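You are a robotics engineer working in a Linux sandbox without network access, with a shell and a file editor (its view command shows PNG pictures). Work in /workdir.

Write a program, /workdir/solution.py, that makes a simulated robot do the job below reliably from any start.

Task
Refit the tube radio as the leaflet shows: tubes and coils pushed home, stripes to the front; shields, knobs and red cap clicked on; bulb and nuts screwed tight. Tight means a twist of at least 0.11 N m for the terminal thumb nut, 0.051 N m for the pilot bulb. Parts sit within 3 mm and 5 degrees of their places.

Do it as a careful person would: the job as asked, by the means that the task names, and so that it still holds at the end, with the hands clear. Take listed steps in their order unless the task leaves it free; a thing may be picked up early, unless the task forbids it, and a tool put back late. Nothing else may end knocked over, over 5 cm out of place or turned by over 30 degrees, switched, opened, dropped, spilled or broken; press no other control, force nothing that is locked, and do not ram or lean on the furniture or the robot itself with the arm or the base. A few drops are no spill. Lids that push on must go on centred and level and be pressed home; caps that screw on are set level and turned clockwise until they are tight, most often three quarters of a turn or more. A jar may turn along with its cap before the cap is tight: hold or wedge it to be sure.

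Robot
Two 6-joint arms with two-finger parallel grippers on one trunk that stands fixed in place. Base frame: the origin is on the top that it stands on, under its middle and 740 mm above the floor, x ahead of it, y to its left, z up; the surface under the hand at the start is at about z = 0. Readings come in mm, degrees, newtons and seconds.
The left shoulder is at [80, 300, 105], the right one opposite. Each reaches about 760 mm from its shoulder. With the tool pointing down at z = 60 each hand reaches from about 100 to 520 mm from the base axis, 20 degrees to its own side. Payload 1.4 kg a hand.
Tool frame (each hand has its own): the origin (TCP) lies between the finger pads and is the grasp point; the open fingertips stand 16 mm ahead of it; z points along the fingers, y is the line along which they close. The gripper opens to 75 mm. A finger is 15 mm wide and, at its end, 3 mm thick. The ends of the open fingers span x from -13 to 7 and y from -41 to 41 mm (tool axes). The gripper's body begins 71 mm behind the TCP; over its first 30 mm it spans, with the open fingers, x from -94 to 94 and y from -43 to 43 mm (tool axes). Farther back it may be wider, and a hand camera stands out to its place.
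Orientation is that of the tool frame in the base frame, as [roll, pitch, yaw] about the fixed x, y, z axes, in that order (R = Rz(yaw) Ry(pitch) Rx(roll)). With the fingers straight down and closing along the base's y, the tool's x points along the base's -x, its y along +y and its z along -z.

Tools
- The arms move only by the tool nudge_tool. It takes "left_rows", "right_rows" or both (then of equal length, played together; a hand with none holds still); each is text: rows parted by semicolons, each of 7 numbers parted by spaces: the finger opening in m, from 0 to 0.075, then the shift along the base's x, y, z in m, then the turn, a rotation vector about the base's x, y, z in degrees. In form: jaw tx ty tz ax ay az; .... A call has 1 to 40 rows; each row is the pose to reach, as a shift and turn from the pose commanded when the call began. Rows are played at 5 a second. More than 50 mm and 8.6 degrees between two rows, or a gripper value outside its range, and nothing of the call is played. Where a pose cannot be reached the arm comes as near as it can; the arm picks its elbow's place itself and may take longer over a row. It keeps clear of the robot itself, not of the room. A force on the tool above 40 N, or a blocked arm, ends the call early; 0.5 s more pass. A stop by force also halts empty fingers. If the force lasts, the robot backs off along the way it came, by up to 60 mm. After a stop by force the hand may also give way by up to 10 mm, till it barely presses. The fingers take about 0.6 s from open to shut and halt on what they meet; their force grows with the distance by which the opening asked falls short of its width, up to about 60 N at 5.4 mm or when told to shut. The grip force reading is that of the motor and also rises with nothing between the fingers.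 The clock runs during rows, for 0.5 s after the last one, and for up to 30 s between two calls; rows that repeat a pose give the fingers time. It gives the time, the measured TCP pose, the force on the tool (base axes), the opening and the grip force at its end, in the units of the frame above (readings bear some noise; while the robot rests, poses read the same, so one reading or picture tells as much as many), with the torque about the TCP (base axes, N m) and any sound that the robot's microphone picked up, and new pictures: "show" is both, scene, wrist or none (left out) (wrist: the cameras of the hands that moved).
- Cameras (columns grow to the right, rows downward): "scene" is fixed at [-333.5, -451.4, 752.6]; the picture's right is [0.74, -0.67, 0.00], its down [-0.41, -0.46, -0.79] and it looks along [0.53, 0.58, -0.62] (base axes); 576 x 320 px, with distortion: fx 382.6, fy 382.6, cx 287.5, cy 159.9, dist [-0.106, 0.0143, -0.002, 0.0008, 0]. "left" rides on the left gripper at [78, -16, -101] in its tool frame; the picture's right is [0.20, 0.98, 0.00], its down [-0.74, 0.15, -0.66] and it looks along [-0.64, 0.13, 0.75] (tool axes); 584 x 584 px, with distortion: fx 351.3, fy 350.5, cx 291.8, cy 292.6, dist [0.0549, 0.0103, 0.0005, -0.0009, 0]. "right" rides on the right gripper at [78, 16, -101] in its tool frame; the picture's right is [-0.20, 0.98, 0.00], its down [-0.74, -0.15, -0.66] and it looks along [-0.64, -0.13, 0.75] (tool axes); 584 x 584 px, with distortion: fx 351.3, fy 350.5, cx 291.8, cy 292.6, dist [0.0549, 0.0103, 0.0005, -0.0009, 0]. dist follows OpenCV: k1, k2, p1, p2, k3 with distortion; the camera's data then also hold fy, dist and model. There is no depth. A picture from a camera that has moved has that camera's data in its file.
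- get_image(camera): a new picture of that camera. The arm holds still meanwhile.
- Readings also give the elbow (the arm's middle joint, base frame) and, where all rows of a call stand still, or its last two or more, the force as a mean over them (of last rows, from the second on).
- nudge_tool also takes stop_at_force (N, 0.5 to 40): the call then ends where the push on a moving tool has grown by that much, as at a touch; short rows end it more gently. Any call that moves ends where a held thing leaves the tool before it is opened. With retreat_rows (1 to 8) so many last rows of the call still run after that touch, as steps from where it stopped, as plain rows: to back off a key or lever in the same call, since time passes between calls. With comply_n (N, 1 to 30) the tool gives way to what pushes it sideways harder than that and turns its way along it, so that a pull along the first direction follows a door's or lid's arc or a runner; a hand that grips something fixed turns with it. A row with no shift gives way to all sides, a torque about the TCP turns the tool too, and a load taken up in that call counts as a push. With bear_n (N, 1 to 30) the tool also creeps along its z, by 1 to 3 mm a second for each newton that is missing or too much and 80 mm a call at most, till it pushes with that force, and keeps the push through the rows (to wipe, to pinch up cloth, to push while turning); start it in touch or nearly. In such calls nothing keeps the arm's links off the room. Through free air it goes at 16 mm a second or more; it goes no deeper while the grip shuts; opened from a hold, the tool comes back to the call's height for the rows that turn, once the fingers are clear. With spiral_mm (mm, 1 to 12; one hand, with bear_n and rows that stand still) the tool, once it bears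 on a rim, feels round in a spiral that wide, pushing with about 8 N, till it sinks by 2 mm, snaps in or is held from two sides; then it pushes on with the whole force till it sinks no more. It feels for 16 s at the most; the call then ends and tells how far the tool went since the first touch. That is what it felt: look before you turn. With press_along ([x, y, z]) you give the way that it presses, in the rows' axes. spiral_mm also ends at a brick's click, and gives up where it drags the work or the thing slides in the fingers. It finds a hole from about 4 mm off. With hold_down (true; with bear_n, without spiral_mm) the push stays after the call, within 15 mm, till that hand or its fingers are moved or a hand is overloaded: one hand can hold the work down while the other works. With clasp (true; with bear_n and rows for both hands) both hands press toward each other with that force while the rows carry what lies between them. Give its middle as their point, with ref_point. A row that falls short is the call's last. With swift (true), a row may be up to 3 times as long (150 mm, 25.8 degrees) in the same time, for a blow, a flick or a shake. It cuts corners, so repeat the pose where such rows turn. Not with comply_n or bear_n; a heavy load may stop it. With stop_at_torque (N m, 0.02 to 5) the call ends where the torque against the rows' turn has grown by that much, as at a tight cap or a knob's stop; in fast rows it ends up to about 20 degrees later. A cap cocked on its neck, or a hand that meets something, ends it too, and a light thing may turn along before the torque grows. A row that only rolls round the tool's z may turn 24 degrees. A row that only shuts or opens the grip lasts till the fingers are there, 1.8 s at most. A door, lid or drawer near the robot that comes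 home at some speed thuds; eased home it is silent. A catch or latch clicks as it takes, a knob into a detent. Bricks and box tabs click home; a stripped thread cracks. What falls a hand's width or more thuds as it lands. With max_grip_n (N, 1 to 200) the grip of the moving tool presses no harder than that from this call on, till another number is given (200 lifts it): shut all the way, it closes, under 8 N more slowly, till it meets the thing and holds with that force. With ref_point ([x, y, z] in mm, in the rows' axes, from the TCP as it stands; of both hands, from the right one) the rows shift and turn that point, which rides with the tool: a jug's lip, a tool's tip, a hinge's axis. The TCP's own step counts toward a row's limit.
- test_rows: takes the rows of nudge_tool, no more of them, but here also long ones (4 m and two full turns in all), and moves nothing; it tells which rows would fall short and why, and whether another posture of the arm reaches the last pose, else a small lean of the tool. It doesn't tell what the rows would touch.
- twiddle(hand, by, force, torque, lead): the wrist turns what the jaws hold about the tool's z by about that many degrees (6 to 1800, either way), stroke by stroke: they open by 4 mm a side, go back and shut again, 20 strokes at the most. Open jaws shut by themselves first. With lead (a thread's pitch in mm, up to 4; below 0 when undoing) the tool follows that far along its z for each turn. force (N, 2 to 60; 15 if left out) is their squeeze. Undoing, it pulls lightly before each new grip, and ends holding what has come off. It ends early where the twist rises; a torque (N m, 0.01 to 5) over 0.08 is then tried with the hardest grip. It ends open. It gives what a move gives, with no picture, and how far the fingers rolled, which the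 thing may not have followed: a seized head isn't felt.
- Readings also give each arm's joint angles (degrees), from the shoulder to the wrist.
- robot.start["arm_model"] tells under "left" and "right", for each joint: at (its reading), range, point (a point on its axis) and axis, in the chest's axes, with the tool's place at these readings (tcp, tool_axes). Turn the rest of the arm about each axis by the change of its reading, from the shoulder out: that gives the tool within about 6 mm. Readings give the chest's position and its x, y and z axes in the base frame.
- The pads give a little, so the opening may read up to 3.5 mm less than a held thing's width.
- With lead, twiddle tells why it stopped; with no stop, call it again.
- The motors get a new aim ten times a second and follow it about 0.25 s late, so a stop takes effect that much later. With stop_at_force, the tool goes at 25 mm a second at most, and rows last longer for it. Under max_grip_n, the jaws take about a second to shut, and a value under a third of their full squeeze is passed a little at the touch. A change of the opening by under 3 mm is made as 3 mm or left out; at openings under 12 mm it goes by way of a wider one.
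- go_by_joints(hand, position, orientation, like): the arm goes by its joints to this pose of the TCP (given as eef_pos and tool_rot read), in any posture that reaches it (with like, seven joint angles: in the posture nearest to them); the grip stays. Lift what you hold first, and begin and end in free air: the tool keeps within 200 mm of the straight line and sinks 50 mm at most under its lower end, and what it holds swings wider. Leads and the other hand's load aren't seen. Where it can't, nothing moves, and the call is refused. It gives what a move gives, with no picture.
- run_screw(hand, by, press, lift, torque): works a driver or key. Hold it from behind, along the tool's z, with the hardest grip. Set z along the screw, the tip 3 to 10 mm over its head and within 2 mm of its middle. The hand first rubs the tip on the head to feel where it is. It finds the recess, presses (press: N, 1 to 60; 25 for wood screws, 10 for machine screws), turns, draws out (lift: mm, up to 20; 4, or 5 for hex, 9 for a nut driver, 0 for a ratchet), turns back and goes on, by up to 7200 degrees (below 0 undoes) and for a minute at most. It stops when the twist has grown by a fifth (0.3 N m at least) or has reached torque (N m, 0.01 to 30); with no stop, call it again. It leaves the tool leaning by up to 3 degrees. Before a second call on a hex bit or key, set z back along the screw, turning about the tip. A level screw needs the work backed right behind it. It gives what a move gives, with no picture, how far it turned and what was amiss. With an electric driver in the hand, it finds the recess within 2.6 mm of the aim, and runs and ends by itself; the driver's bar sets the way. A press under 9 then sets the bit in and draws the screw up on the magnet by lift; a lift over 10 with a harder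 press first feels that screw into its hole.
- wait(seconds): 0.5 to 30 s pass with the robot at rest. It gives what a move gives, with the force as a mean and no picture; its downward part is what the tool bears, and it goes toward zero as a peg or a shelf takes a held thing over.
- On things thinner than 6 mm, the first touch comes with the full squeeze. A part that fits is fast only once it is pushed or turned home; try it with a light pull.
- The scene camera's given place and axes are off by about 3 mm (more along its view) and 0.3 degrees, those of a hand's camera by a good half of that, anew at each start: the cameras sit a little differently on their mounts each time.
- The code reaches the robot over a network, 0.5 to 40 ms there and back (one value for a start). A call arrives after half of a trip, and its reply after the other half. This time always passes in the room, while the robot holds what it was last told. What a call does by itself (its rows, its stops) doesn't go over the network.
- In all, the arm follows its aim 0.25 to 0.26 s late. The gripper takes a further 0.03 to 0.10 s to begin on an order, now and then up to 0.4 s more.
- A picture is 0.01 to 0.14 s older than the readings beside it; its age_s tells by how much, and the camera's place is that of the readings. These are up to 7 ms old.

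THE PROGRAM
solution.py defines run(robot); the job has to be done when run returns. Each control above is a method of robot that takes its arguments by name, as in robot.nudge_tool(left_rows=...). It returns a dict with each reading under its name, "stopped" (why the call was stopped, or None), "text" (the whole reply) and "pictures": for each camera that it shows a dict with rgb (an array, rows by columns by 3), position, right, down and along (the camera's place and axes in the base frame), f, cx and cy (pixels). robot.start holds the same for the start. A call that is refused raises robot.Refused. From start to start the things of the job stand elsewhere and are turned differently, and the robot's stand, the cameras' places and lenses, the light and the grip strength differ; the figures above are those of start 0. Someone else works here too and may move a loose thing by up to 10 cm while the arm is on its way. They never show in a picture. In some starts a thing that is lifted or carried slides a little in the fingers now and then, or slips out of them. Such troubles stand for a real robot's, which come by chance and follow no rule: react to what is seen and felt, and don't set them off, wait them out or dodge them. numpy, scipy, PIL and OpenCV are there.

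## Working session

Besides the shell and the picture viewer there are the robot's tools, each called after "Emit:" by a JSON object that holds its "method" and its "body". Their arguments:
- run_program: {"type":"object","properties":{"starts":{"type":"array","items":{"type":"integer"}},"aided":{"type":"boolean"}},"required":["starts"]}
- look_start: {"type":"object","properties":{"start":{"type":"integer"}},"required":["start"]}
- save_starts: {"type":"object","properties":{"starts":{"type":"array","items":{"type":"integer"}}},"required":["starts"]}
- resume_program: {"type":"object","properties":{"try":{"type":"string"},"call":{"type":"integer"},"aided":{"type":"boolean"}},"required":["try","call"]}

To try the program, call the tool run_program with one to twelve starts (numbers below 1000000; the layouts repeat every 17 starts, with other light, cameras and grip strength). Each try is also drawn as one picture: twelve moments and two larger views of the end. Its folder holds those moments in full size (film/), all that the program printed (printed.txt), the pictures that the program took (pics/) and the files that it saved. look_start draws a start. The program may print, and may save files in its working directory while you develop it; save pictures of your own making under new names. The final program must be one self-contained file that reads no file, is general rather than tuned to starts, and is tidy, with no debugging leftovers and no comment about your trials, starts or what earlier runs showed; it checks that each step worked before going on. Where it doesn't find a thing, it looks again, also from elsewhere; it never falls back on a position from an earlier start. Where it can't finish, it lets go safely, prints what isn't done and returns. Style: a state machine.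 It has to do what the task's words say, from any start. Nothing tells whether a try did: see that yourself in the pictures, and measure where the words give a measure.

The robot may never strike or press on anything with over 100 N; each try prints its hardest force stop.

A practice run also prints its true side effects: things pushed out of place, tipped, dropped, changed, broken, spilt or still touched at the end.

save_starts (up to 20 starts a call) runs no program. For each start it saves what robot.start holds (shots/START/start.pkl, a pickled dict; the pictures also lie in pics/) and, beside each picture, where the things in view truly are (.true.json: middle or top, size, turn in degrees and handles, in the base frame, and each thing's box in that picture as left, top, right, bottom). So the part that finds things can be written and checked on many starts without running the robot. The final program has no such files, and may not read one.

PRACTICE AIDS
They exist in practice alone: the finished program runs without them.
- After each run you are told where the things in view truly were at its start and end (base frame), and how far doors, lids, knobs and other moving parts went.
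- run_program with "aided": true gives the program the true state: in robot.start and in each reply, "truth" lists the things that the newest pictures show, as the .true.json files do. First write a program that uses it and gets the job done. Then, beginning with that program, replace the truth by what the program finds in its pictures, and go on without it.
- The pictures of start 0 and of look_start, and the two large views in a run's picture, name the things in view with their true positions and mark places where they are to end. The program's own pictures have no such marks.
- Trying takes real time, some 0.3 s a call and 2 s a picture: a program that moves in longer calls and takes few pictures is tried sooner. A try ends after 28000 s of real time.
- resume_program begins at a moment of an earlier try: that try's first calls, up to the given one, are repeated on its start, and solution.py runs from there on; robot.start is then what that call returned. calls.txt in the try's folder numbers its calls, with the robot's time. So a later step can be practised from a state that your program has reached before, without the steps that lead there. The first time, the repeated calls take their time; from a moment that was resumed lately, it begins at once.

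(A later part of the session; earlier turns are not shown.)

```bash
cd /workdir/runs; for n in 159 160 161 162 163 164; do echo "== $n"; grep -E "^UPSET|^MOVE|insp |TROUBLE|STOP|^DONE|stock" 040_start$n/log.txt | awk '/^UPSET over/{on=1} on{print} /^DONE/{on=0}' | sed -E 's/ wider 0 cpu [0-9.]+//; s/missing \[\]//; s/^MOVE [a-z]+ [a-z]+ /M /; s/y-?[0-9]+\/-?[0-9]+ //' | grep -vE "^  stock \+[a-z]+[0-9]+(![^ ]+ [^ ]+ [^ ]+\^?)? -[a-z]+[0-9]+(![^ ]+ [^ ]+ [^ ]+\^?)? $" | cut -c1-130; done
```

```text
== 159
UPSET over [202.4 124. 11.3]
  insp 61 0.46 (0.48, '[-0.1 -0.6 4.]', 'T[-0.8 -2. -1.] t90/90')
  insp 63 0.48 (0.65, '[-1. -2.4 0.]', 'T[0.3 0.4 -1.] t90/90')
M 331 cost 8.1 left pitch -42 [202.7 122.6 11.] -> [266. -60. 56.] True
M 386 cost 0.0 right pitch 0 [266. -60. 66.5] -> [266. -60. 59.5] True
DONE 17 thumb nut 622 True T[0. 0. 0.] t0/0
UPSET over [198.7 121.7 13.8]
  insp 97 0.42 (0.59, '[0.8 -0.9 2.4]', 'T[-0. -0.4 -0.4] t88/96')
  insp 99 0.59 None
  stock -smakno34![199. 119. 12.] missing ['small knob']
  stock missing ['small knob']
  stock missing ['small knob']
  stock missing ['small knob']
  stock missing ['small knob']
  stock missing ['small knob']
  stock missing ['small knob']
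  stock missing ['small knob']
  stock missing ['small knob']
  stock missing ['small knob']
  stock missing ['small knob']
  stock missing ['small knob']
  stock +larkno58 -larkno48 missing ['small knob']
  stock +yelcoi74 +redcap69 +blucoi68 +pilbul66 +slitub65 +smakno65![200. 120. 12.] +slitub65 +redcoi65 +powtub63 +rectub58 +powtu
  insp 136 0.65 (0.37, '[-1.3 -1.2 0.]', 'T[0.6 -0.2 -0.4] t88/96')
M 975 cost 9.0 right pitch -48 [198.4 119.2 12.4] -> [266. -170. 53.] True
M 1019 cost 0.3 right pitch 12 [266. -170. 65.3] -> [266. -170. 55.2] True
DONE 17 small knob 1046 True T[0. 0. -0.] t0/0
UPSET over [380. 360. 13.9]
  stock -slitub28![380. 358. 14.] missing ['slim tube']
  insp 155 0.28 None
  stock missing ['slim tube']
  stock missing ['slim tube']
  stock missing ['slim tube']
  stock missing ['slim tube']
  stock missing ['slim tube']
  stock missing ['slim tube']
  stock missing ['slim tube']
  stock missing ['slim tube']
  stock missing ['slim tube']
  stock missing ['slim tube']
  stock missing ['slim tube']
  stock missing ['slim tube']
  stock missing ['slim tube']
  stock +yelcoi75 +blucoi69 +redcap69 +pilbul65 +redcoi65 +rectub59 +powtub57 +powtub57 +larkno47 +tubshi41![-62. -57. 20.] +slitu
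  stock -slitub34![379. 359. 14.] missing ['slim tube']
  insp 192 0.34 (0.26, '[0.7 0.3 0.]', 'T[0.3 -1. 0.1] t91/90')
M 1346 cost 7.9 left pitch -42 [379.7 359. 13.9] -> [220. 100. 14.] False
  stock +slitub69![222. 97. 44.] 
  insp 198 0.26 (0.69, '[2.4 -3.3 0.]', 'T[-0.4 0.3 0.] t0/0')
M 1390 cost 0.3 right pitch 12 [222.4 96.7 44.] -> [332. -282. 50.] True
DONE 17 slim tube 1437 True T[0. 0. 0.] t0/0
== 160
UPSET over [202.4 535.3 11.3]
  insp 65 0.77 (0.66, '[0.1 1. 0.]', 'T[0. 1.3 -1.] t90/90')
M 328 cost 8.2 left pitch 60 [200. 534.7 11.] -> [254. 120. 56.] True
M 373 cost 0.0 left pitch 0 [254. 120. 68.9] -> [254. 120. 61.9] True
DONE 17 thumb nut 606 True T[0. 0. 0.] t0/0
UPSET over [240.9 -322.8 20.]
  insp 98 0.44 (0.39, '[0.6 -1.3 0.]', 'T[-0. 0.5 -0.4] t83/96')
M 689 cost 8.5 right pitch -42 [241. -322.5 18.4] -> [254. -56. 53.] True
M 728 cost 0.5 right pitch 12 [254. -56. 63.5] -> [254. -56. 53.5] True
DONE 17 large knob 758 True T[0. 0. -0.] t0/0
UPSET over [320. 500. 18.9]
  stock -powtub39![319. 495. 19.] missing ['power tube']
  insp 117 0.39 None
  stock missing ['power tube']
  stock missing ['power tube']
  stock missing ['power tube']
  stock missing ['power tube']
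  stock missing ['power tube']
  stock missing ['power tube']
  stock missing ['power tube']
  stock missing ['power tube']
  stock missing ['power tube']
  stock +slitub72 -slitub72 missing ['power tube']
  stock missing ['power tube']
  stock missing ['power tube']
  stock missing ['power tube']
  stock +redcap74 +yelcoi71 +redcoi71 +slitub71 +slitub70 +pilbul69 +smakno68 +blucoi65 +rectub60 +smakno57 +tubshi43 +powtub37![3
  stock -powtub37![319. 495. 19.] missing ['power tube']
  insp 157 0.37 (0.26, '[1. 0.8 0.]', 'T[-1.2 0.3 0.1] t85/86')
M 1045 cost 8.0 left pitch 54 [320.2 495.7 18.9] -> [388. 23. 50.] True
DONE 17 power tube 1097 True T[0. 0. 0.5] t0/0
== 161
UPSET over [140. 620. 9.4]
  insp 67 0.70 (0.57, '[1.5 0.1 0.]', 'T[0.1 0.2 -1.] t90/90')
M 363 cost 8.0 left pitch 54 [138.9 618.8 11.] -> [266. 324. 56.] True
M 454 cost 0.0 left pitch 0 [266. 324. 68.9] -> [266. 324. 61.9] True
DONE 17 thumb nut 684 True T[0. 0. 0.] t0/0
UPSET over [140. 620. 11.7]
  insp 106 0.56 (0.48, '[-0.7 0. 0.]', '')
M 791 cost 23.7 left pitch -130 [137.1 622.8 10.1] -> [198.3 529.7 15.1] False
  insp 112 0.48 (0.45, '[-0.1 7.6 -0.6]', 'T[1.1 -1.6 -0.4] t84/96')
M 831 cost 9.0 left pitch -48 [199.9 527.6 12.4] -> [266. 214. 53.] True
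M 880 cost 0.2 left pitch 12 [266. 214. 65.6] -> [266. 214. 55.5] True
DONE 17 small knob 904 True T[0. 0. -0.] t0/0
UPSET over [140. 620. 13.1]
  insp 137 0.42 (0.5, '[-1.2 0.4 0.]', 'T[2.3 -0.2 -0.1] t180/180')
M 1034 cost 18.4 left pitch -140 [137.7 619.2 10.1] -> [149.2 616.6 21.] False
  insp 143 0.50 (0.4, '[12.4 1. 0.]', 'T[-1.4 1. -0.9] t83/102')
M 1079 cost 10.2 left pitch 60 [152.4 621. 18.9] -> [266. 148. 53.] True
M 1152 cost 0.4 left pitch 6 [266. 148. 64.6] -> [266. 148. 54.6] True
DONE 17 large knob 1176 True T[0. 0. -0.] t0/0
UPSET over [140. 620. 20.1]
  insp 163 0.40 (0.3, '[2.3 -0.4 0.]', 'T[-0.4 -0.2 -0.1] t84/84')
M 1235 cost 7.6 left pitch -54 [142.4 625.2 20.1] -> [140. 620. 14.] False
  insp 169 0.30 (0.55, '[-2.1 0.5 0.]', 'T[1.1 0.5 0.] t0/0')
M 1281 cost 0.6 left pitch 18 [137.9 620.5 57.] -> [400. 147. 50.] True
DONE 17 rectifier tube 1331 True T[1. 0. 0.] t2/0
== 162
UPSET over [138.5 617.5 11.3]
  stock +thunut73![140. 619. 11.] +tubshi67![-37. 650. 20.] -thunut53![139. 618. 11.] 
  insp 60 0.73 (0.53, '[-1. -1.2 0.]', 'T[-1.5 -3. -1.] t90/90')
M 333 cost 8.3 left pitch 60 [138.5 618. 11.] -> [290. 456. 56.] True
TROUBLE insert thumb nut Trouble('the thumb nut does not go into its place')
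  insp 75 0.53 (0.64, '[0.9 -2.3 0.]', 'T[-2. -1.8 -0.5] t90/90')
M 614 cost 8.8 left pitch 54 [139. 615.8 10.5] -> [290. 456. 56.] True
M 664 cost 0.4 left pitch 0 [290. 456. 68.8] -> [290. 456. 61.8] True
DONE 17 thumb nut 920 True T[-1. 0. 0.] t0/0
UPSET over [240.1 -158.4 14.]
  stock +larkno79 +tubshi56 +smakno46![240. -157. 12.] -larkno79 -smakno48![240. -158. 14.] -tubshi49 
  insp 108 0.46 (0.41, '[-0.1 -0.2 0.]', 'T[0.2 -0.1 -0.4] t84/96')
M 1016 cost 8.2 right pitch 60 [239.8 -156.9 12.4] -> [290. 346. 53.] True
DONE 17 small knob 1088 True T[0. 0. -0.] t0/0
UPSET over [140. 620. 13.9]
  stock -slitub30![171. 639. 14.] missing ['slim tube']
  insp 124 0.30 None
  stock +powtub60 -powtub40 missing ['slim tube']
  stock +slitub31![138. 621. 14.] 
  insp 129 0.31 (0.34, '[1.2 2.8 0.]', 'T[-1.6 -3. 0.1] t91/90')
M 1174 cost 8.2 left pitch -42 [139.6 624. 13.9] -> [140. 620. 14.] False
  insp 135 0.34 (0.64, '[0.5 0.6 0.]', 'T[-2.5 -1.6 0.] t0/0')
M 1223 cost 0.5 left pitch 18 [140.5 620.6 44.] -> [356. 234. 50.] True
DONE 17 slim tube 1275 True T[0. 0. 0.] t0/0
== 163
UPSET over [143.4 620. 11.3]
  insp 64 0.66 (0.63, '[-0.1 0.6 0.]', 'T[0.9 -0.2 -1.] t90/90')
M 327 cost 8.2 left pitch 60 [141.1 620.2 11.] -> [254. 264. 56.] True
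TROUBLE insert thumb nut Trouble('the thumb nut does not go into its place')
  insp 79 0.63 (0.61, '[-3. -0.8 0.]', 'T[1.4 -0.1 -0.9] t90/90')
M 588 cost 8.2 left pitch 60 [139.6 619.1 10.9] -> [254. 264. 56.] True
M 634 cost 0.0 left pitch 0 [254. 264. 68.9] -> [254. 264. 61.9] True
DONE 17 thumb nut 879 True T[0. 0. 0.] t0/0
UPSET over [123. -217.5 10.1]
  stock +larkno78 +smakno53 -larkno73 -smakno33 
  insp 106 0.78 (0.74, '[0.2 -0.2 0.]', 'T[-0.3 0.5 -0.1] t0/0')
M 925 cost 10.1 right pitch -18 [123.3 -217.5 10.1] -> [254. 88. 53.] True
DONE 17 large knob 981 True T[0. 0. -0.] t0/0
UPSET over [308.9 565.5 60.9]
  insp 119 0.31 (0.44, '[3.1 -0.3 0.]', 'T[-1.3 -1.1 0.5] t0/0')
M 1039 cost 2.1 left pitch 18 [311.3 565.1 61.5] -> [388. 167. 50.] True
DONE 17 power tube 1096 True T[0. 0. 0.5] t1/0
== 164
UPSET over [180. 60. 9.4]
  insp 79 0.80 (0.74, '[0.1 0.2 0.]', 'T[0.1 -0.9 0.] t180/180')
M 559 cost 18.2 left pitch -135 [177.9 54.9 7.] -> [183.4 65.9 13.5] False
  insp 85 0.74 (0.47, '[1.5 -1.5 -5.]', 'T[1.5 1.5 3.] t90/0')
  insp 87 0.47 (0.64, '[-0.3 2.2 4.]', 'T[1.7 -0.7 -1.] t90/90')
  insp 89 0.64 (0.59, '[1.3 1.4 0.]', 'T[0.4 -2.1 -1.] t90/90')
M 628 cost 8.3 right pitch -48 [182.6 62.1 11.] -> [254. -96. 56.] True
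M 668 cost 0.0 right pitch 0 [254. -96. 70.9] -> [254. -96. 63.9] True
DONE 17 thumb nut 907 True T[0. 0. 0.] t0/0
UPSET over [179.2 66.3 13.2]
  insp 123 0.44 None
  stock -smakno28![178. 63. 12.] missing ['small knob']
  stock missing ['small knob']
  stock missing ['small knob']
  stock missing ['small knob']
  stock missing ['small knob']
  stock missing ['small knob']
  stock missing ['small knob']
  stock +powtub50 -powtub47 missing ['small knob']
  stock missing ['small knob']
  stock missing ['small knob']
  stock missing ['small knob']
  stock missing ['small knob']
  stock +rectub70 -rectub51 missing ['small knob']
  stock +larkno74 +pilbul70 +slitub67 +yelcoi66 +blucoi64 +slitub62 +redcoi62 +rectub61 +powtub51 +powtub45 +tubshi42 +redcap41 +t
  insp 160 0.36 (0.45, '[0.4 1.5 0.]', 'T[0.1 -1.6 -0.4] t84/96')
  insp 162 0.45 (0.33, '[0.2 -0.5 0.]', 'T[-0.1 -1.1 -0.4] t84/96')
M 1265 cost 9.0 right pitch -48 [178.1 63.1 12.4] -> [254. -206. 53.] True
M 1312 cost 0.4 right pitch 12 [254. -206. 63.7] -> [254. -206. 53.6] True
DONE 17 small knob 1338 True T[0. 0. -0.] t0/0
UPSET over [180. 60. 13.1]
  stock -larkno50![178. 63. 10.]^ missing ['large knob']
  insp 187 0.50 None
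  stock +larkno48![199. -24. 10.]^ 
  insp 191 0.48 (0.5, '[-0.3 0.1 0.]', 'T[0.7 -0.3 -0.1] t180/180')
M 1480 cost 17.9 right pitch 150 [198.3 -23.7 10.1] -> [238.3 150.3 21.] False
  insp 197 0.50 None
  insp 201 0.48 (0.47, '[0. 2.6 0.]', 'T[0.6 -1.3 -0.4] t83/96')
M 1554 cost 8.2 left pitch 60 [230.4 157.3 18.4] -> [254. -272. 53.] True
M 1620 cost 0.3 right pitch 6 [254. -272. 64.6] -> [254. -272. 54.6] True
DONE 17 large knob 1644 True T[0. 0. -0.] t0/0
UPSET over [380. 320. 20.1]
  insp 220 0.44 (0.44, '[0.5 0. 0.]', 'T[-0.2 -0.5 0.9] t83/84')
M 1711 cost 7.7 left pitch -36 [382.2 325.5 20.1] -> [180. 60. 14.] False
  insp 226 0.44 (0.51, '[6.9 -1.5 0.]', 'T[0.1 -0.5 0.] t0/0')
M 1770 cost 0.5 right pitch 18 [186.9 58.5 57.] -> [388. -273. 50.] True
DONE 17 rectifier tube 1828 True T[1. 0. 0.] t1/0
```

```bash
cd /workdir/dev; cat hv.py | head -30; python hv.py 040_159:96,97,98,99,135,136 040_161:105,106,136,137,142,143 040_164:122,123,161,162,186,187,196,197 2>&1 | tail -3; grep -A75 "^MOVE thumb nut 327" ../runs/040_start163/log.txt | grep -E "refit|close|meas|touched|push 14|feel" | cut -c1-150
```

```text
from t6 import *
def held(run):
    H=[];f=open(f'/workdir/runs/{run}/held.pkl','rb')
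    try:
        while 1:H.append(pickle.load(f))
    except EOFError:pass
    return {h[0]:h for h in H}
if __name__=='__main__':
  ims=[]
  for a in sys.argv[1:]:
    r,ns=a.split(':');run=r.replace('_','_start');ns=[int(n) for n in ns.split(',')];H=held(run)
    for v in loadv(run,False,lambda i,d:i in ns):
        _,name,F=H[v.number]
        for dr in (1,0)[:1+(v.number==ns[0])][::-1]:
            im=crop(v,K[name],F,300,draw=dr,zoom=1.15);cv2.putText(im,f'{r} {v.number}',(2,12),0,.45,(255,255,0));ims.append(im)
  mont(ims,5,name='hv')
    _,name,F=H[v.number]
             ~^^^^^^^^^^
KeyError: 96
  refit 65 [0.7 -0. -0.1 -0. -0. -0.1] 0.68 False T[0.2 -0.1 -0.9] y91/-89 t90/90
  refit 66 [0.8 0.1 -0. -0. 0. -0.4] 0.56 False T[-0.6 -0.1 -0.9] y91/-90 t90/90
  close [-0.1 -0. -1.1 0. 0.2 0.] 19.0 trim [0.2 -0.5 -1.]
  meas 67 [-0.1 0. 0.2 -0. -0.3 0.] 0.77/28 T[0.7 -0.2 -0.8] y90/-144 t90/90 
  meas 68 [-0. -0. 0.1 0. -0.1 -0.] 0.77/28 T[2. 2.5 -0.1] y62/-50 t1/1 
  meas 69 [0. 0. 0. -0. -0. 0.] 0.77/28 T[1.7 1.8 0.6] y62/-50 t1/1 
   push 14 [0.9 -1.2 10.7 -1.2 0.] [-1.3 -3.4 13.9] 
  touched [0. 0. -0.2]
  meas 70 [-0.3 0. -0. -0. -0.4 0.] 0.77/27 T[1.3 1.8 -0.1] y62/-50 t1/1 
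  feel 2 1 [4.1 -0.6 13.]
   push 14 [0.9 -3.3 10.3 -0.7 -0.3] [0. 0.1 15.6] 
  touched [-0. -0. -0.]
  meas 71 [-0.2 0.1 0.1 -0. -0.4 0.] 0.78/28 T[1.5 1.4 0.2] y62/-50 t0/1 
  feel 3 3 [6. -0.7 12.9]
   push 14 [1.9 -2.9 10.8 -0.7 -0.6] [0.1 -1.7 12.4] 
  touched [0. 0. -0.3]
  meas 72 [-0.3 0.1 -0.1 -0. -0.3 0.] 0.80/29 T[1.7 1.8 -0.1] y62/-50 t1/1 
  feel 2 5 [2.8 0.1 12.5]
   push 14 [0.6 -1.8 10.1 -0.4 -0.4] [0.3 1.3 14.2] 
  touched [0. 0. -0.1]
  meas 73 [-0.2 -0.1 -0. 0. -0.2 0.] 0.78/28 T[1.9 2.6 0.1] y62/-50 t1/1 
  touched [0. 0. -0.2]
  meas 74 [-0.2 0.1 -0. -0. -0.3 0.] 0.79/28 T[1.7 2.5 -0.5] y62/-50 t1/1 
  feel 4 2 [7.3 -2.2 13.2]
   push 14 [2.5 -3.7 10.5 -1. -0.7] [1.9 0.6 12.7] 
  touched [0. 0. -0.1]
  meas 75 [-0.2 0. -0. -0. -0.1 0.] 0.77/27 T[1.9 1.5 0.2] y62/-50 t2/0 
  feel 3 6 [3.1 -0.8 12.5]
```

```bash
cd /workdir/runs; f(){ grep -A$3 "^MOVE thumb nut $2" 040_start$1/log.txt | grep -vE "push (3|1|8|11) " | cut -c1-150; }; f 163 327 45; echo; f 163 588 30; echo; f 162 333 32; cd ../dev; python hv.py 040_159:97,99,136 040_161:106,137,143 040_164:123,162,187,197 040_163:69,83 040_162:65
```

```text
MOVE thumb nut 327 cost 8.2 left pitch 60 [141.1 620.2 11.] -> [254. 264. 56.] True wider 0 cpu 1.1
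 PICK  326.7 real 350 cpu 62
  refit 65 [0.7 -0. -0.1 -0. -0. -0.1] 0.68 False T[0.2 -0.1 -0.9] y91/-89 t90/90
  refit 66 [0.8 0.1 -0. -0. 0. -0.4] 0.56 False T[-0.6 -0.1 -0.9] y91/-90 t90/90
  close [-0.1 -0. -1.1 0. 0.2 0.] 19.0 trim [0.2 -0.5 -1.]
  meas 67 [-0.1 0. 0.2 -0. -0.3 0.] 0.77/28 T[0.7 -0.2 -0.8] y90/-144 t90/90 
 INSERT  346.3 real 364 cpu 62
  meas 68 [-0. -0. 0.1 0. -0.1 -0.] 0.77/28 T[2. 2.5 -0.1] y62/-50 t1/1 
  plate [0.2 -0.4 0.3 -0.1 0.1 0.]
  meas 69 [0. 0. 0. -0. -0. 0.] 0.77/28 T[1.7 1.8 0.6] y62/-50 t1/1 
  plate [0.1 -0.4 0.1 -0.1 0.1 -0.]
  line [-0.8 0.5 0.7] trim [0.9 0.9 1.] 366
   push 5 [1.8 0.1 12.3 -0.4 -0.2] [0.4 2.6 3.9] 
   push 14 [0.9 -1.2 10.7 -1.2 0.] [-1.3 -3.4 13.9] 
  touched [0. 0. -0.2]
  meas 70 [-0.3 0. -0. -0. -0.4 0.] 0.77/27 T[1.3 1.8 -0.1] y62/-50 t1/1 
  plate [0.2 -0.5 0.2 -0. 0.1 -0.]
  line [-0. 1. 0.] trim [-0.4 -1.2 -0.2] 391
  feel 2 1 [4.1 -0.6 13.]
   push 5 [1.1 -2. 12.1 -0.5 -0.7] [0.3 2.6 2.9] 
   push 14 [0.9 -3.3 10.3 -0.7 -0.3] [0. 0.1 15.6] 
  touched [-0. -0. -0.]
  meas 71 [-0.2 0.1 0.1 -0. -0.4 0.] 0.78/28 T[1.5 1.4 0.2] y62/-50 t0/1 
  plate [0. -0.2 0.1 -0.1 0.1 0.]
  line [0.2 -0. 0.2] trim [0. -0.5 -0.1] 417
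  feel 3 3 [6. -0.7 12.9]
   push 5 [3.2 -1.3 12.1 -0.5 -0.7] [2.2 1.4 3.4] 
   push 14 [1.9 -2.9 10.8 -0.7 -0.6] [0.1 -1.7 12.4] 
  touched [0. 0. -0.3]
  meas 72 [-0.3 0.1 -0.1 -0. -0.3 0.] 0.80/29 T[1.7 1.8 -0.1] y62/-50 t1/1 
  plate [0.1 -0.3 0.1 -0.1 0.1 0.]
  line [-0. -0.4 0.] trim [-0.7 -0.7 -1.4] 441
  feel 2 5 [2.8 0.1 12.5]
   push 5 [1.6 -0.5 12.2 -0. -0.9] [1.9 -0.3 4.7] 

MOVE thumb nut 588 cost 8.2 left pitch 60 [139.6 619.1 10.9] -> [254. 264. 56.] True wider 0 cpu 1.3
 PICK  588.3 real 619 cpu 68
  refit 80 [0.9 0.1 -0. -0. -0. -1.1] 0.66 False T[0.4 -0.1 -0.9] y91/-68 t90/90
  refit 81 [0.6 0.3 -0. -0. -0. -0.3] 0.53 False T[-0.1 -0.4 -0.9] y91/-68 t90/90
  close [0.5 0. -0.6 0.1 0.2 0.1] 19.0 trim [0.8 -1.5 -2.3]
  meas 82 [-0.2 0.1 0.1 -0. -0.4 0.] 0.81/30 T[0.5 -0.1 -0.8] y93/155 t91/90 
 INSERT  604.3 real 630 cpu 68
  meas 83 [-0. -0.1 0. 0. 0.1 0.] 0.71/27 T[1. -2.2 0.7] y-38/-150 t1/0 
  plate [0.7 0.5 -0. -0.1 0. 0.]
  meas 84 [0. 0. 0. -0. 0. 0.] 0.73/28 T[0.5 -2.4 -0.2] y-38/-150 t1/0 
  plate [0.6 0.4 0.3 -0. 0.1 -0.1]
  line [-0.5 -0.9 -0.3] trim [-0.1 -1.5 0.9] 625
   push 5 [-1.8 2.5 5.7 1.3 0.9] [1.1 -0.9 1.1] 
 CHECK  633.7 real 657 cpu 69
  gauge 85 5.9 T[0. 0. 6.] y-38/-90 t0/0
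 PLAN s5 634.4 real 659 cpu 69
MOVE thumb nut 634 cost 0.0 left pitch 0 [254. 264. 68.9] -> [254. 264. 61.9] True wider 0 cpu 0.1
 PICK  634.4 real 659 cpu 69
  refit 86 [0. -0.1 -0.1 0. 0. 0.] 0.51 False T[-0. 0.1 0.1] y-38/-90 t0/0
  refit 87 [-0.3 -0.8 -0.1 0. 0. 0.] 0.44 False T[0.2 0.9 0.2] y-38/-90 t0/0
  close [0.2 -0. -0. -0. 0.1 -0.3] 19.4 trim [-0.7 -0.4 -1.]
 FASTEN  649.1 real 668 cpu 69
   stroke 88 35 h 3.7 w 19.7 [0.02, -0.08, 0.05]  T[0.2 0.9 6.] y-36/-90 t0/0
   stroke 89 35 h 5.1 w 19.4 [0.01, 0.12, 0.08]  T[0.2 0.9 6.] y79/-90 t0/0
   stroke 90 35 h 4.2 w 20.1 [0.02, -0.01, 0.0]  T[0.2 0.9 5.] y-153/-90 t0/0
   stroke 91 35 h 3.7 w 20.4 [-0.09, -0.03, 0.04]  T[0.2 0.9 4.] y-30/-90 t0/0
   stroke 92 35 h 3.4 w 19.4 [0.04, 0.11, 0.05]  T[0.2 0.9 4.] y89/-90 t0/0

MOVE thumb nut 333 cost 8.3 left pitch 60 [138.5 618. 11.] -> [290. 456. 56.] True wider 0 cpu 1.2
 PICK  333.4 real 347 cpu 66
  refit 61 [-1.4 -0.3 -0. 0. 0. -3.3] 0.73 False T[-0.2 -3.1 -1.] y-118/65 t90/90
  refit 62 [0.9 0.3 -0. -0. 0. -2.8] 0.75 False T[-1.3 -3.7 -1.] y-118/62 t90/90
  close [1.2 0. 0.2 -0.3 0.3 -0.2] 18.9 trim [1. -0.5 -1.1]
  meas 63 [-0.1 -0.2 0.2 0. -0.4 0.] 0.84/39 T[-2.2 -3.4 -3.5] y-115/137 t90/90 
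 INSERT  357.0 real 361 cpu 66
  meas 64 [-0. -0. 0.1 0. -0.2 -0.] 0.85/39 T[7.4 -1.5 -0.9] y38/-120 t0/0 
  plate [-2.9 0.3 0.4 0. 0.2 -0.5]
  meas 65 [-0. -0. 0. 0. -0.1 -0.] 0.85/38 T[8.1 -1. -1.6] y37/-121 t1/0 
  plate [-2. -0.1 0.5 -0.1 0.2 -0.4]
  line [-0.1 0.2 -0.1] trim [1.2 -1.2 0.3] 370
   push 5 [0.4 -1.8 14.1 -0.9 0.3] [1.8 2.6 5.6] 
   push 14 [0.3 -6.7 14.1 -3.3 1.] [2.5 1.5 13.6] 
  touched [-0. 0. -0.9]
  meas 66 [-0.9 -0.1 -0.4 0.1 -0.4 -0.] 0.79/29 T[7. -0.6 -0.6] y37/-120 t0/1 
  plate [-2.5 -0.4 0.5 -0. 0.3 -0.4]
  line [0.5 -0.1 -0.2] trim [0.7 -1.1 -0.8] 394
  feel 2 1 [3.8 -1.9 13.9]
   push 5 [1.1 -4.1 13.8 -1.5 0.2] [1.3 -0.1 4.1] 
   push 14 [1.4 -8.6 14. -3.6 0.5] [1.7 1.4 11.1] 
  touched [-0. 0. -0.9]
  meas 67 [-0.9 0.1 -0.4 -0. -0.5 -0.] 0.84/32 T[7.4 -1.9 -1.3] y37/-120 t0/1 
  plate [-1.9 0. 0.4 -0.1 0.2 -0.3]
  line [-0.3 0.2 -0.4] trim [0.4 -2.1 -1.3] 417
```

View /workdir/pics/hv.png

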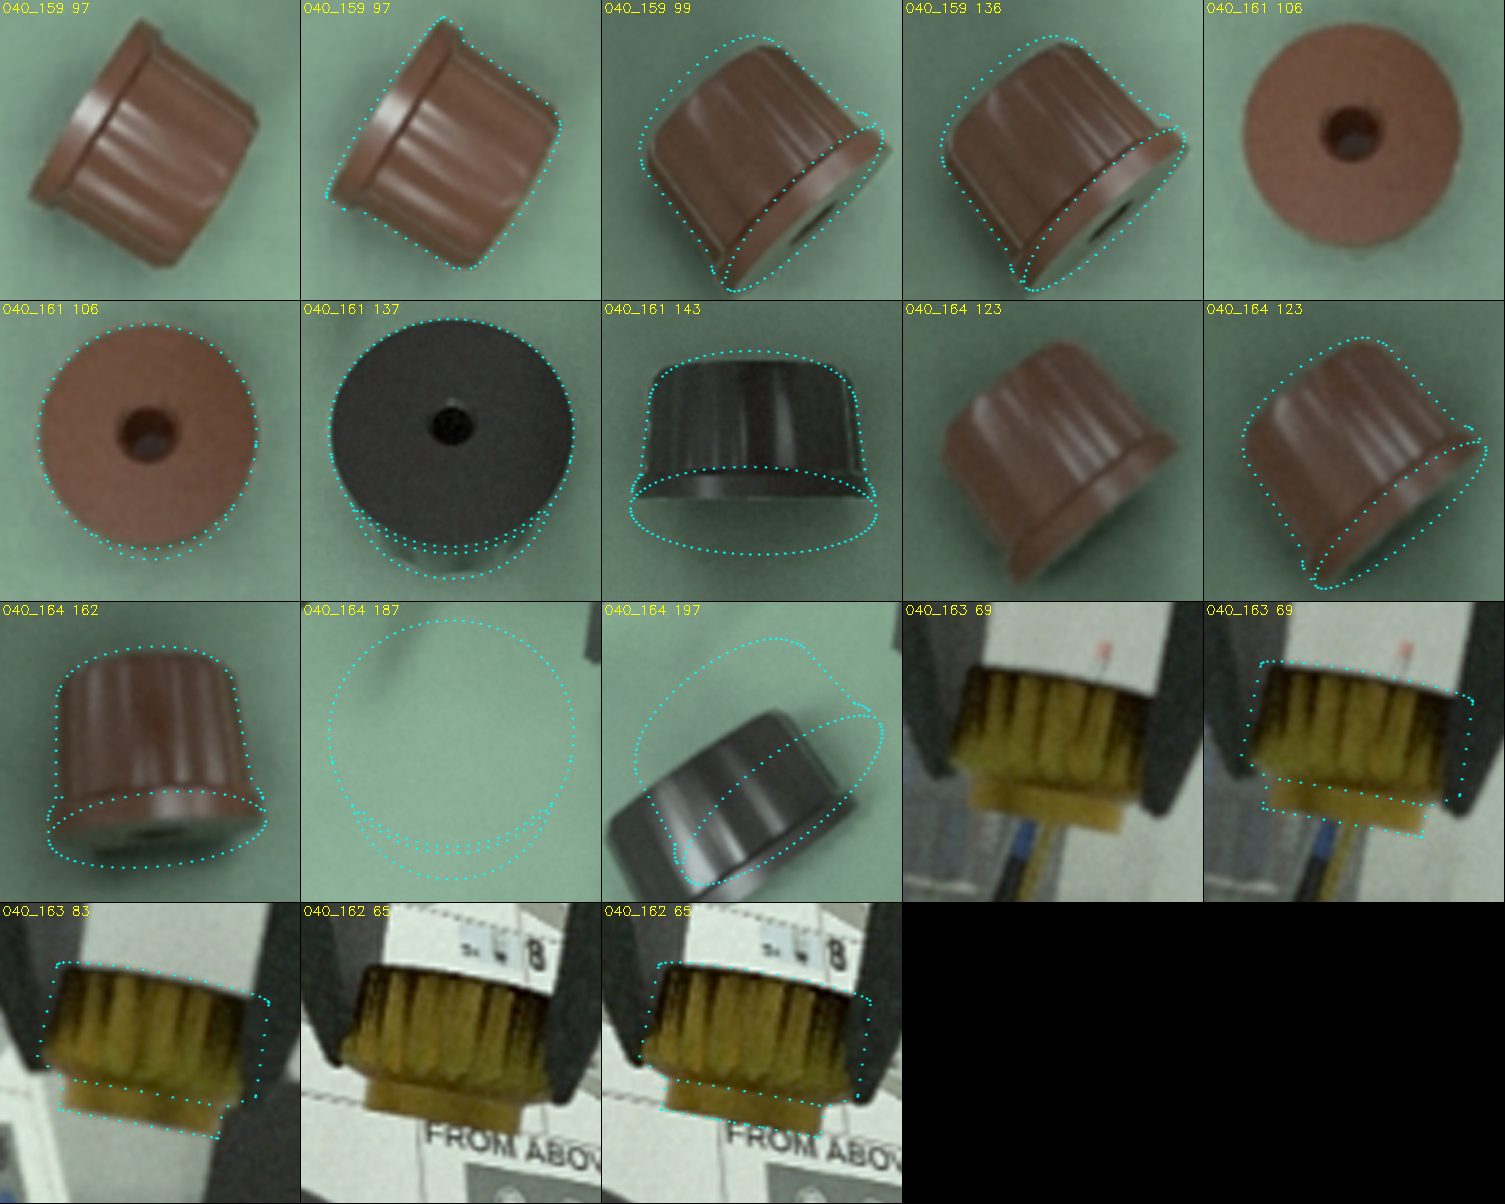

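```bash
cd /workdir; ls; ls src dev | head -100; wc -l src/*
```

```text
dev
pics
runs
shots
solution.py
src
start0
dev:
CAL.pkl
LAY.pkl
O.pkl
R.pkl
aid.py
an1.py
an2.py
ba.py
ba2.py
build.py
c1.py
c2.py
c3.py
cal.py
cal2.py
cap1.py
dat.py
dbg.py
e1.py
ed.py
ei.py
ex1.py
ex10.py
ex11.py
ex12.py
ex13.py
ex14.py
ex15.py
ex16.py
ex2.py
ex3.py
ex4.py
ex5.py
ex6.py
ex7.py
ex8.py
ex9.py
exlib.py
fake.py
final_037.py
final_pre026.py
fl.py
fl2.py
hook.py
hook2.py
hook3.py
hv.py
ins.py
ins2.py
insp
kin.py
kin0.py
kk.py
lay.py
lim.py
ly.py
ly2.py
m1.py
m2.py
m3.py
m4.py
m5.py
m6.py
m7.py
mech.py
mk_held.py
mk_insp.py
ml.py
mont.py
mv.py
off.py
off1.py
p1.py
p2.py
p3.py
pm.py
q.py
q1.py
q2.py
q3.py
q4.py
q5.py
q6.py
q7.py
q8.py
rect.py
rect2.py
res.py
res.txt
rp.py
rp2.py
s1.py
s2.py
s3.py
s4.py
sec.sh
seqs
sh1.py
sh2.py
    19 src/00_head.py
    87 src/10_geometry.py
   152 src/20_kinematics.py
    43 src/25_contours.py
   201 src/30_things.py
   107 src/35_room.py
   157 src/40_vision.py
    71 src/42_plate.py
   246 src/44_finding.py
   257 src/60_arm.py
   235 src/65_bench.py
   229 src/70_planning.py
   303 src/80_handling.py
   223 src/90_job.py
  2330 total
```

```bash
cd /workdir; cat src/65_bench.py
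```

```text
# --------------------------------------------------------------------------------- the bench

class Bench:
    """What is known about the things on the table, and the moves that serve to find it out."""

    def __init__(self, robot):
        self.arms = [Arm(robot, hand) for hand in SHOULDER]
        self.chassis, self.stand = None, pose()
        self.fixtures, self.holders, self.clutter, self.walls, self.unexplored = [], [], [], [], []
        self.parts, self.phantoms, self.views = [], [], []
        self.strays = set()  # kinds that may have fallen on the chassis

    def other(self, arm):
        return self.arms[arm is self.arms[0]]

    def blocks(self, arm=None, *without):
        """All that stands about; for an arm that moves, also the other arm and the unknown."""
        blocks = stand_blocks(self.stand) + self.fixtures + self.holders + self.clutter + self.walls
        if arm:
            blocks += self.other(arm).blocks() + self.unexplored
        return blocks + [part.block() for part in self.parts if part not in without]

    def loose(self, kind=None):
        return [part for part in self.parts if not part.step and kind in (None, part.kind)]

    def missing(self):
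        return Counter(kind for kind, _ in STEPS) - Counter(part.kind for part in self.parts)

    # Moving and looking.

    def in_the_open(self, arm, joints):
        return np.all(arm.room(joints, self.blocks(arm), arm.width) > (18, 14, 45), -1)

    def park(self, arm):
        if np.abs(arm.joints - arm.parked).max() > 5:
            arm.travel(arm.parked, self.blocks(arm))

    def go(self, arm, joints, *without):
        """Move one arm through the air, with the other out of its way."""
        self.park(self.other(arm))
        arm.travel(np.asarray(joints, float), self.blocks(arm, *without))

    def look_at(self, target, direction=UP, distances=(170, 210, 260, 330), part=None):
        """One more picture of a place, from near this direction and unlike the last one."""
        options = []
        for arm in self.arms:
            joints, eyes = arm.outlooks(target, distances)
            joints, eyes = only((joints, eyes), self.in_the_open(arm, joints))
            rays = unit(eyes - target)
            solid = [block for block in self.blocks(arm, part) if block not in self.unexplored]
            costs = (angle_between(rays, unit(direction)) + length(eyes - target) / 5
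                     + np.abs(joints - arm.joints).max(1) / 8)
            for point in target + ring(12, 0, np.arange(0, 360, 90)):
                costs += 25 * ~in_sight(point, eyes, solid)
            for view in self.views[-1:] if part else ():
                costs += 2 * np.maximum(35 - angle_between(rays, unit(view.eye - target)), 0)
            options += [(costs[i], arm, joints[i]) for i in np.argsort(costs)[:20:8]]
        for _, arm, joints in sorted(options, key=lambda option: option[0]):
            try:
                self.go(arm, joints)
            except Trouble as trouble:
                print(f'Looking from elsewhere, as {trouble}.')
                continue
            self.views.append(arm.look())
            return self.views[-1]
        return None

    # The survey.

    def find_radio(self):
        for arm in self.arms:
            if arm.tool[2, 3] < 180:
                with suppress(NoWay):
                    arm.travel(np.minimum(arm.joints - (0, 14, 4, 0, 0, 0), JOINT_HIGH), self.blocks(arm))
            self.park(arm)
        for posture in ((-22, 9, -7), (-30, 6, -7), (-26, 14, -20)):
            for arm in self.arms:
                for swing in (25, -17, -60):
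                    self.go(arm, (arm.side * swing, *posture, 0, 0))
                    self.views.append(arm.look())
                arm.gains = white_balance([view.rgb for view in self.views[-3:]])
                for view in self.views[-3:]:
                    view.classify(arm.gains)
            self.chassis = find_chassis(self.views)
            if self.chassis is not None:
                leaflet = self.chassis @ pose((130, 0, -PLATE_HEIGHT), rot(1, 25))
                self.fixtures = [*chassis_blocks(self.chassis), Block(leaflet, (0, -340, 0), (100, 340, 300))]
                self.unexplored = unknown_blocks(self.chassis)
                self.measure_table(-130)
                return
        raise Trouble('the radio is not to be seen')

    def measure_table(self, margin):
        """Keep the arms over the table, and park them as far outward as it allows."""
        for view in self.views:
            view.place()
        self.walls = table_walls(self.views, margin)
        for arm in self.arms:
            postures = np.array([arm.raised([arm.side * swing, 0, 0, 0, 0, 0]) for swing in range(0, 61, 5)])
            arm.parked = postures[max(0, np.sum(arm.room(postures, self.walls, 75)[:, 0] > 18) - 1)]

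    def calibrate(self, arm, wanted=12):
        """Look at the plate from the postures that tell most about the arm."""
        outlooks = [arm.outlooks(placed(self.chassis, (10, y, 0)), (200, 270)) for y in (-70, 0, 70)]
        joints, eyes = joined(outlooks)
        joints = np.random.default_rng(0).permutation(joints[eyes[:, 2] > 190])[:2000]
        joints = joints[self.in_the_open(arm, joints)][:300]
        for _ in range(2 * wanted):
            if len(arm.model.sightings) >= wanted or not len(joints):
                break
            gain = np.linalg.slogdet(arm.model.doubt(joints))[1]
            if not arm.model.sightings:
                gain = -(arm.model.tool(joints) @ arm.model.mount())[:, 2, 2] * 5
            best = joints[np.argmax(gain - np.abs(joints - arm.joints).max(1) / 150)]
            joints = joints[length(joints - best) > 25]
            with suppress(NoWay):
                self.go(arm, best)
                self.views.append(arm.look())
                learn_from_plate(self.views[-1], self.chassis, self.fixtures[1:])
        if len(arm.model.sightings) < 4:
            raise Trouble(f'the {arm.hand} camera cannot make out the plate')

    def explore(self):
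        """Look over all the table within reach, and find what stands and lies on it."""
        self.unexplored = unknown_blocks(self.chassis)
        self.parts = [part for part in self.parts if part.step]
        for arm in self.arms[::-1]:
            for radius, swings in ((470, (-45, -17, 12, 40, 68)), (230, (90, 45, 0, -45, -85))):
                for target in SHOULDER[arm.hand] * (1, 1, 0) + ring(radius, 55, np.multiply(swings, arm.side)):
                    if gaps_at(target, self.walls) > -100:
                        self.look_at(target, UP, (240, 290))
        self.measure_table(25)
        shift = np.mean([arm.model.values[:3] for arm in self.arms], 0) * (0.6, 1, 0)
        self.stand = find_mast(self.views, pose(shift), self.fixtures)
        self.holders = find_holders(self.views, self.walls)
        for holder in self.holders:
            for side in (-1, 1):
                self.look_at(holder.frame[:3, 3] + 25 * UP, np.array([-1, 0.6 * side, 1]))
        filled = [Block(holder.frame, -holder.half, holder.half + 100 * UP) for holder in self.holders]
        self.clutter += find_clutter(self.views, self.walls, self.blocks() + filled)
        self.take_stock()
        self.unexplored = []

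    # The parts.

    def take_stock(self, place=(0, 0), radius=np.inf, hunches=()):
        """Bring the list of parts in line with what the pictures show round a place."""
        blocks, known = self.blocks(None, *self.loose()), list(hunches)
        for part in self.loose():
            views = best_views(self.views, part.middle, part.kind.radius, self.blocks(None, part))
            near = length(part.middle[:2] - place[:2]) < radius
            if not (near and views) or likeness(part.kind, part.frame[None], views)[0] > 0.1:
                known.append(part)
        self.parts = [part for part in self.parts if part.step]
        grid = table_grid(self.walls, 4, place, radius)
        tall, others = ([kind for kind in self.missing() if bool(kind.pins) is pins] for pins in (True, False))
        spots = covered_spots(self.views, grid, self.holders, 7)
        known += sightings(tall, self.views, spots, blocks)
        blocks += {tuple(part.middle // 15): part.block() for part in known
                   if part.kind.pins and part.sureness > 0.5}.values()
        known += sightings(others, self.views, spots, blocks)
        for height in (30, SHIELD.height) * (SHIELD in others):
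            known += sightings([SHIELD], self.views, covered_spots(self.views, grid, self.holders, height), blocks)
        plate = np.where(self.fixtures[0].distance(grid + UP)[..., None] < 0, grid + PLATE_HEIGHT * UP, np.nan)
        known += [part for part in sightings(self.strays & set(self.missing()), self.views, plate, blocks)
                  if part.sureness > 0.33]
        for surplus, least in ((False, 0.27), (True, 0.38)):
            for part in sorted(known, key=lambda part: -part.sureness):
                rivals = self.parts + [other for other in self.phantoms if part.sureness < other.sureness + 0.1]
                if part.sureness > least and (surplus or self.missing()[part.kind]):
                    if not any(part.overlaps(other) for other in rivals):
                        self.parts.append(part)

    def seek(self, kinds, places, looks):
        """Look wherever the table has not been seen bare, near these places first."""
        for holder in self.holders:
            if any(self.missing()[kind] and kind.pins for kind in set(kinds) - self.strays):
                self.look_at(holder.frame[:3, 3] + 25 * UP, np.array([-0.5, 0, 1]), (260, 330))
                self.take_stock(holder.frame[:3, 3], 130)
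        grid, tried = table_grid(self.walls, 6), []
        reach = np.min([length((grid - shoulder)[..., :2]) for shoulder in SHOULDER.values()], 0)
        away = np.min([length((grid - place)[..., :2]) for place in places], 0)
        while len(tried) < looks and any(self.missing()[kind] for kind in kinds):
            bare = colour_share(self.views, grid + 5 * UP, bits('table')) > 0.4
            depth = ndimage.distance_transform_edt(np.pad(
                ~bare & (reach < 680) & (gaps_at(grid + 9 * UP, self.blocks() + tried) > 3), 1))[1:-1, 1:-1] * 6
            if not depth.any():
                break
            wide = depth >= min(depth.max(), 10)
            spot = grid[wide][np.argmax((3 * np.minimum(depth, 60) - away)[wide])]
            tried.append(column(pose(spot), 45, 0, 20))
            if self.look_at(spot + 10 * UP, UP, (240, 290, 360)):
                self.take_stock(spot, 170)
        return not any(self.missing()[kind] for kind in kinds)

    def inspect(self, part, trusted):
        """What close pictures show in place of a loose part; None if it is not of its kind."""
        kind, self.views = part.kind, []
        side = -part.frame[:3, 2 if part.lying else 0]
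        target = part.middle if part.lying or not kind.stripe else placed(part.frame, 18 * UP)
        for direction in (side + 0.7 * UP, side + 3 * UP, 0.9 * UP - side)[:2 + (kind is SHIELD and part.lying)]:
            self.look_at(target, direction, part=part)
        self.parts.remove(part)
        before, hunches = list(self.parts), list(refined(part, self.views, self.blocks()))
        self.take_stock(part.middle, 20 + kind.radius, hunches)
        if trusted and not any(part.overlaps(other) for other in self.parts):
            self.parts.append(max(hunches, key=lambda hunch: hunch.sureness, default=part))
        if not (trusted or kind.pins or kind is SHIELD):
            self.parts = [other for other in self.parts if other in before or other.sureness > 0.35]
        found = [new for new in self.loose(kind) if new not in before]
        return min(found, key=lambda new: length(new.middle - part.middle), default=None)

    def seek_stripe(self, part):
        """Look round a part till its stripe shows, as far as the arms can."""
        for looks_left in (2, 1, 0):
            part.frame, part.stripe_seen = find_stripe(part.kind, part.frame, self.views, self.blocks(None, part))
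            if part.stripe_seen or not looks_left:
                return
            self.look_at(placed(part.frame, 10 * UP), 0.6 * UP - part.frame[:3, 0], part=part)

    def as_seen(self, view, frame):
        """Where a frame on the chassis is to the arm that took this picture."""
        plate = match_plate(view, self.chassis, self.blocks())
        return view.camera @ inverse(plate.frame) @ frame if plate.share > 0.5 else frame

    def gauge(self, part, home, view):
        """How far a part stands out of its place; None if the picture does not show it there."""
        home = self.as_seen(view, home)
        blocks = [block for block in self.blocks() if length((block.frame - home)[:2, 3]) > 8]
        spread = on_table(0.4, 0, 2, 0.5)
        matches = [match_part(part.kind, shifted(home, height * UP), [view], spread, (5, 3, 2), blocks)
                   for height in np.arange(0, part.kind.gap, 3)]
        best = max(matches, key=lambda match: match.share)
        shows = best.share > 0.3 and likeness(part.kind, best.frame[None], [view])[0] > 0.12
        return best.frame[2, 3] - home[2, 3] if shows else None
```

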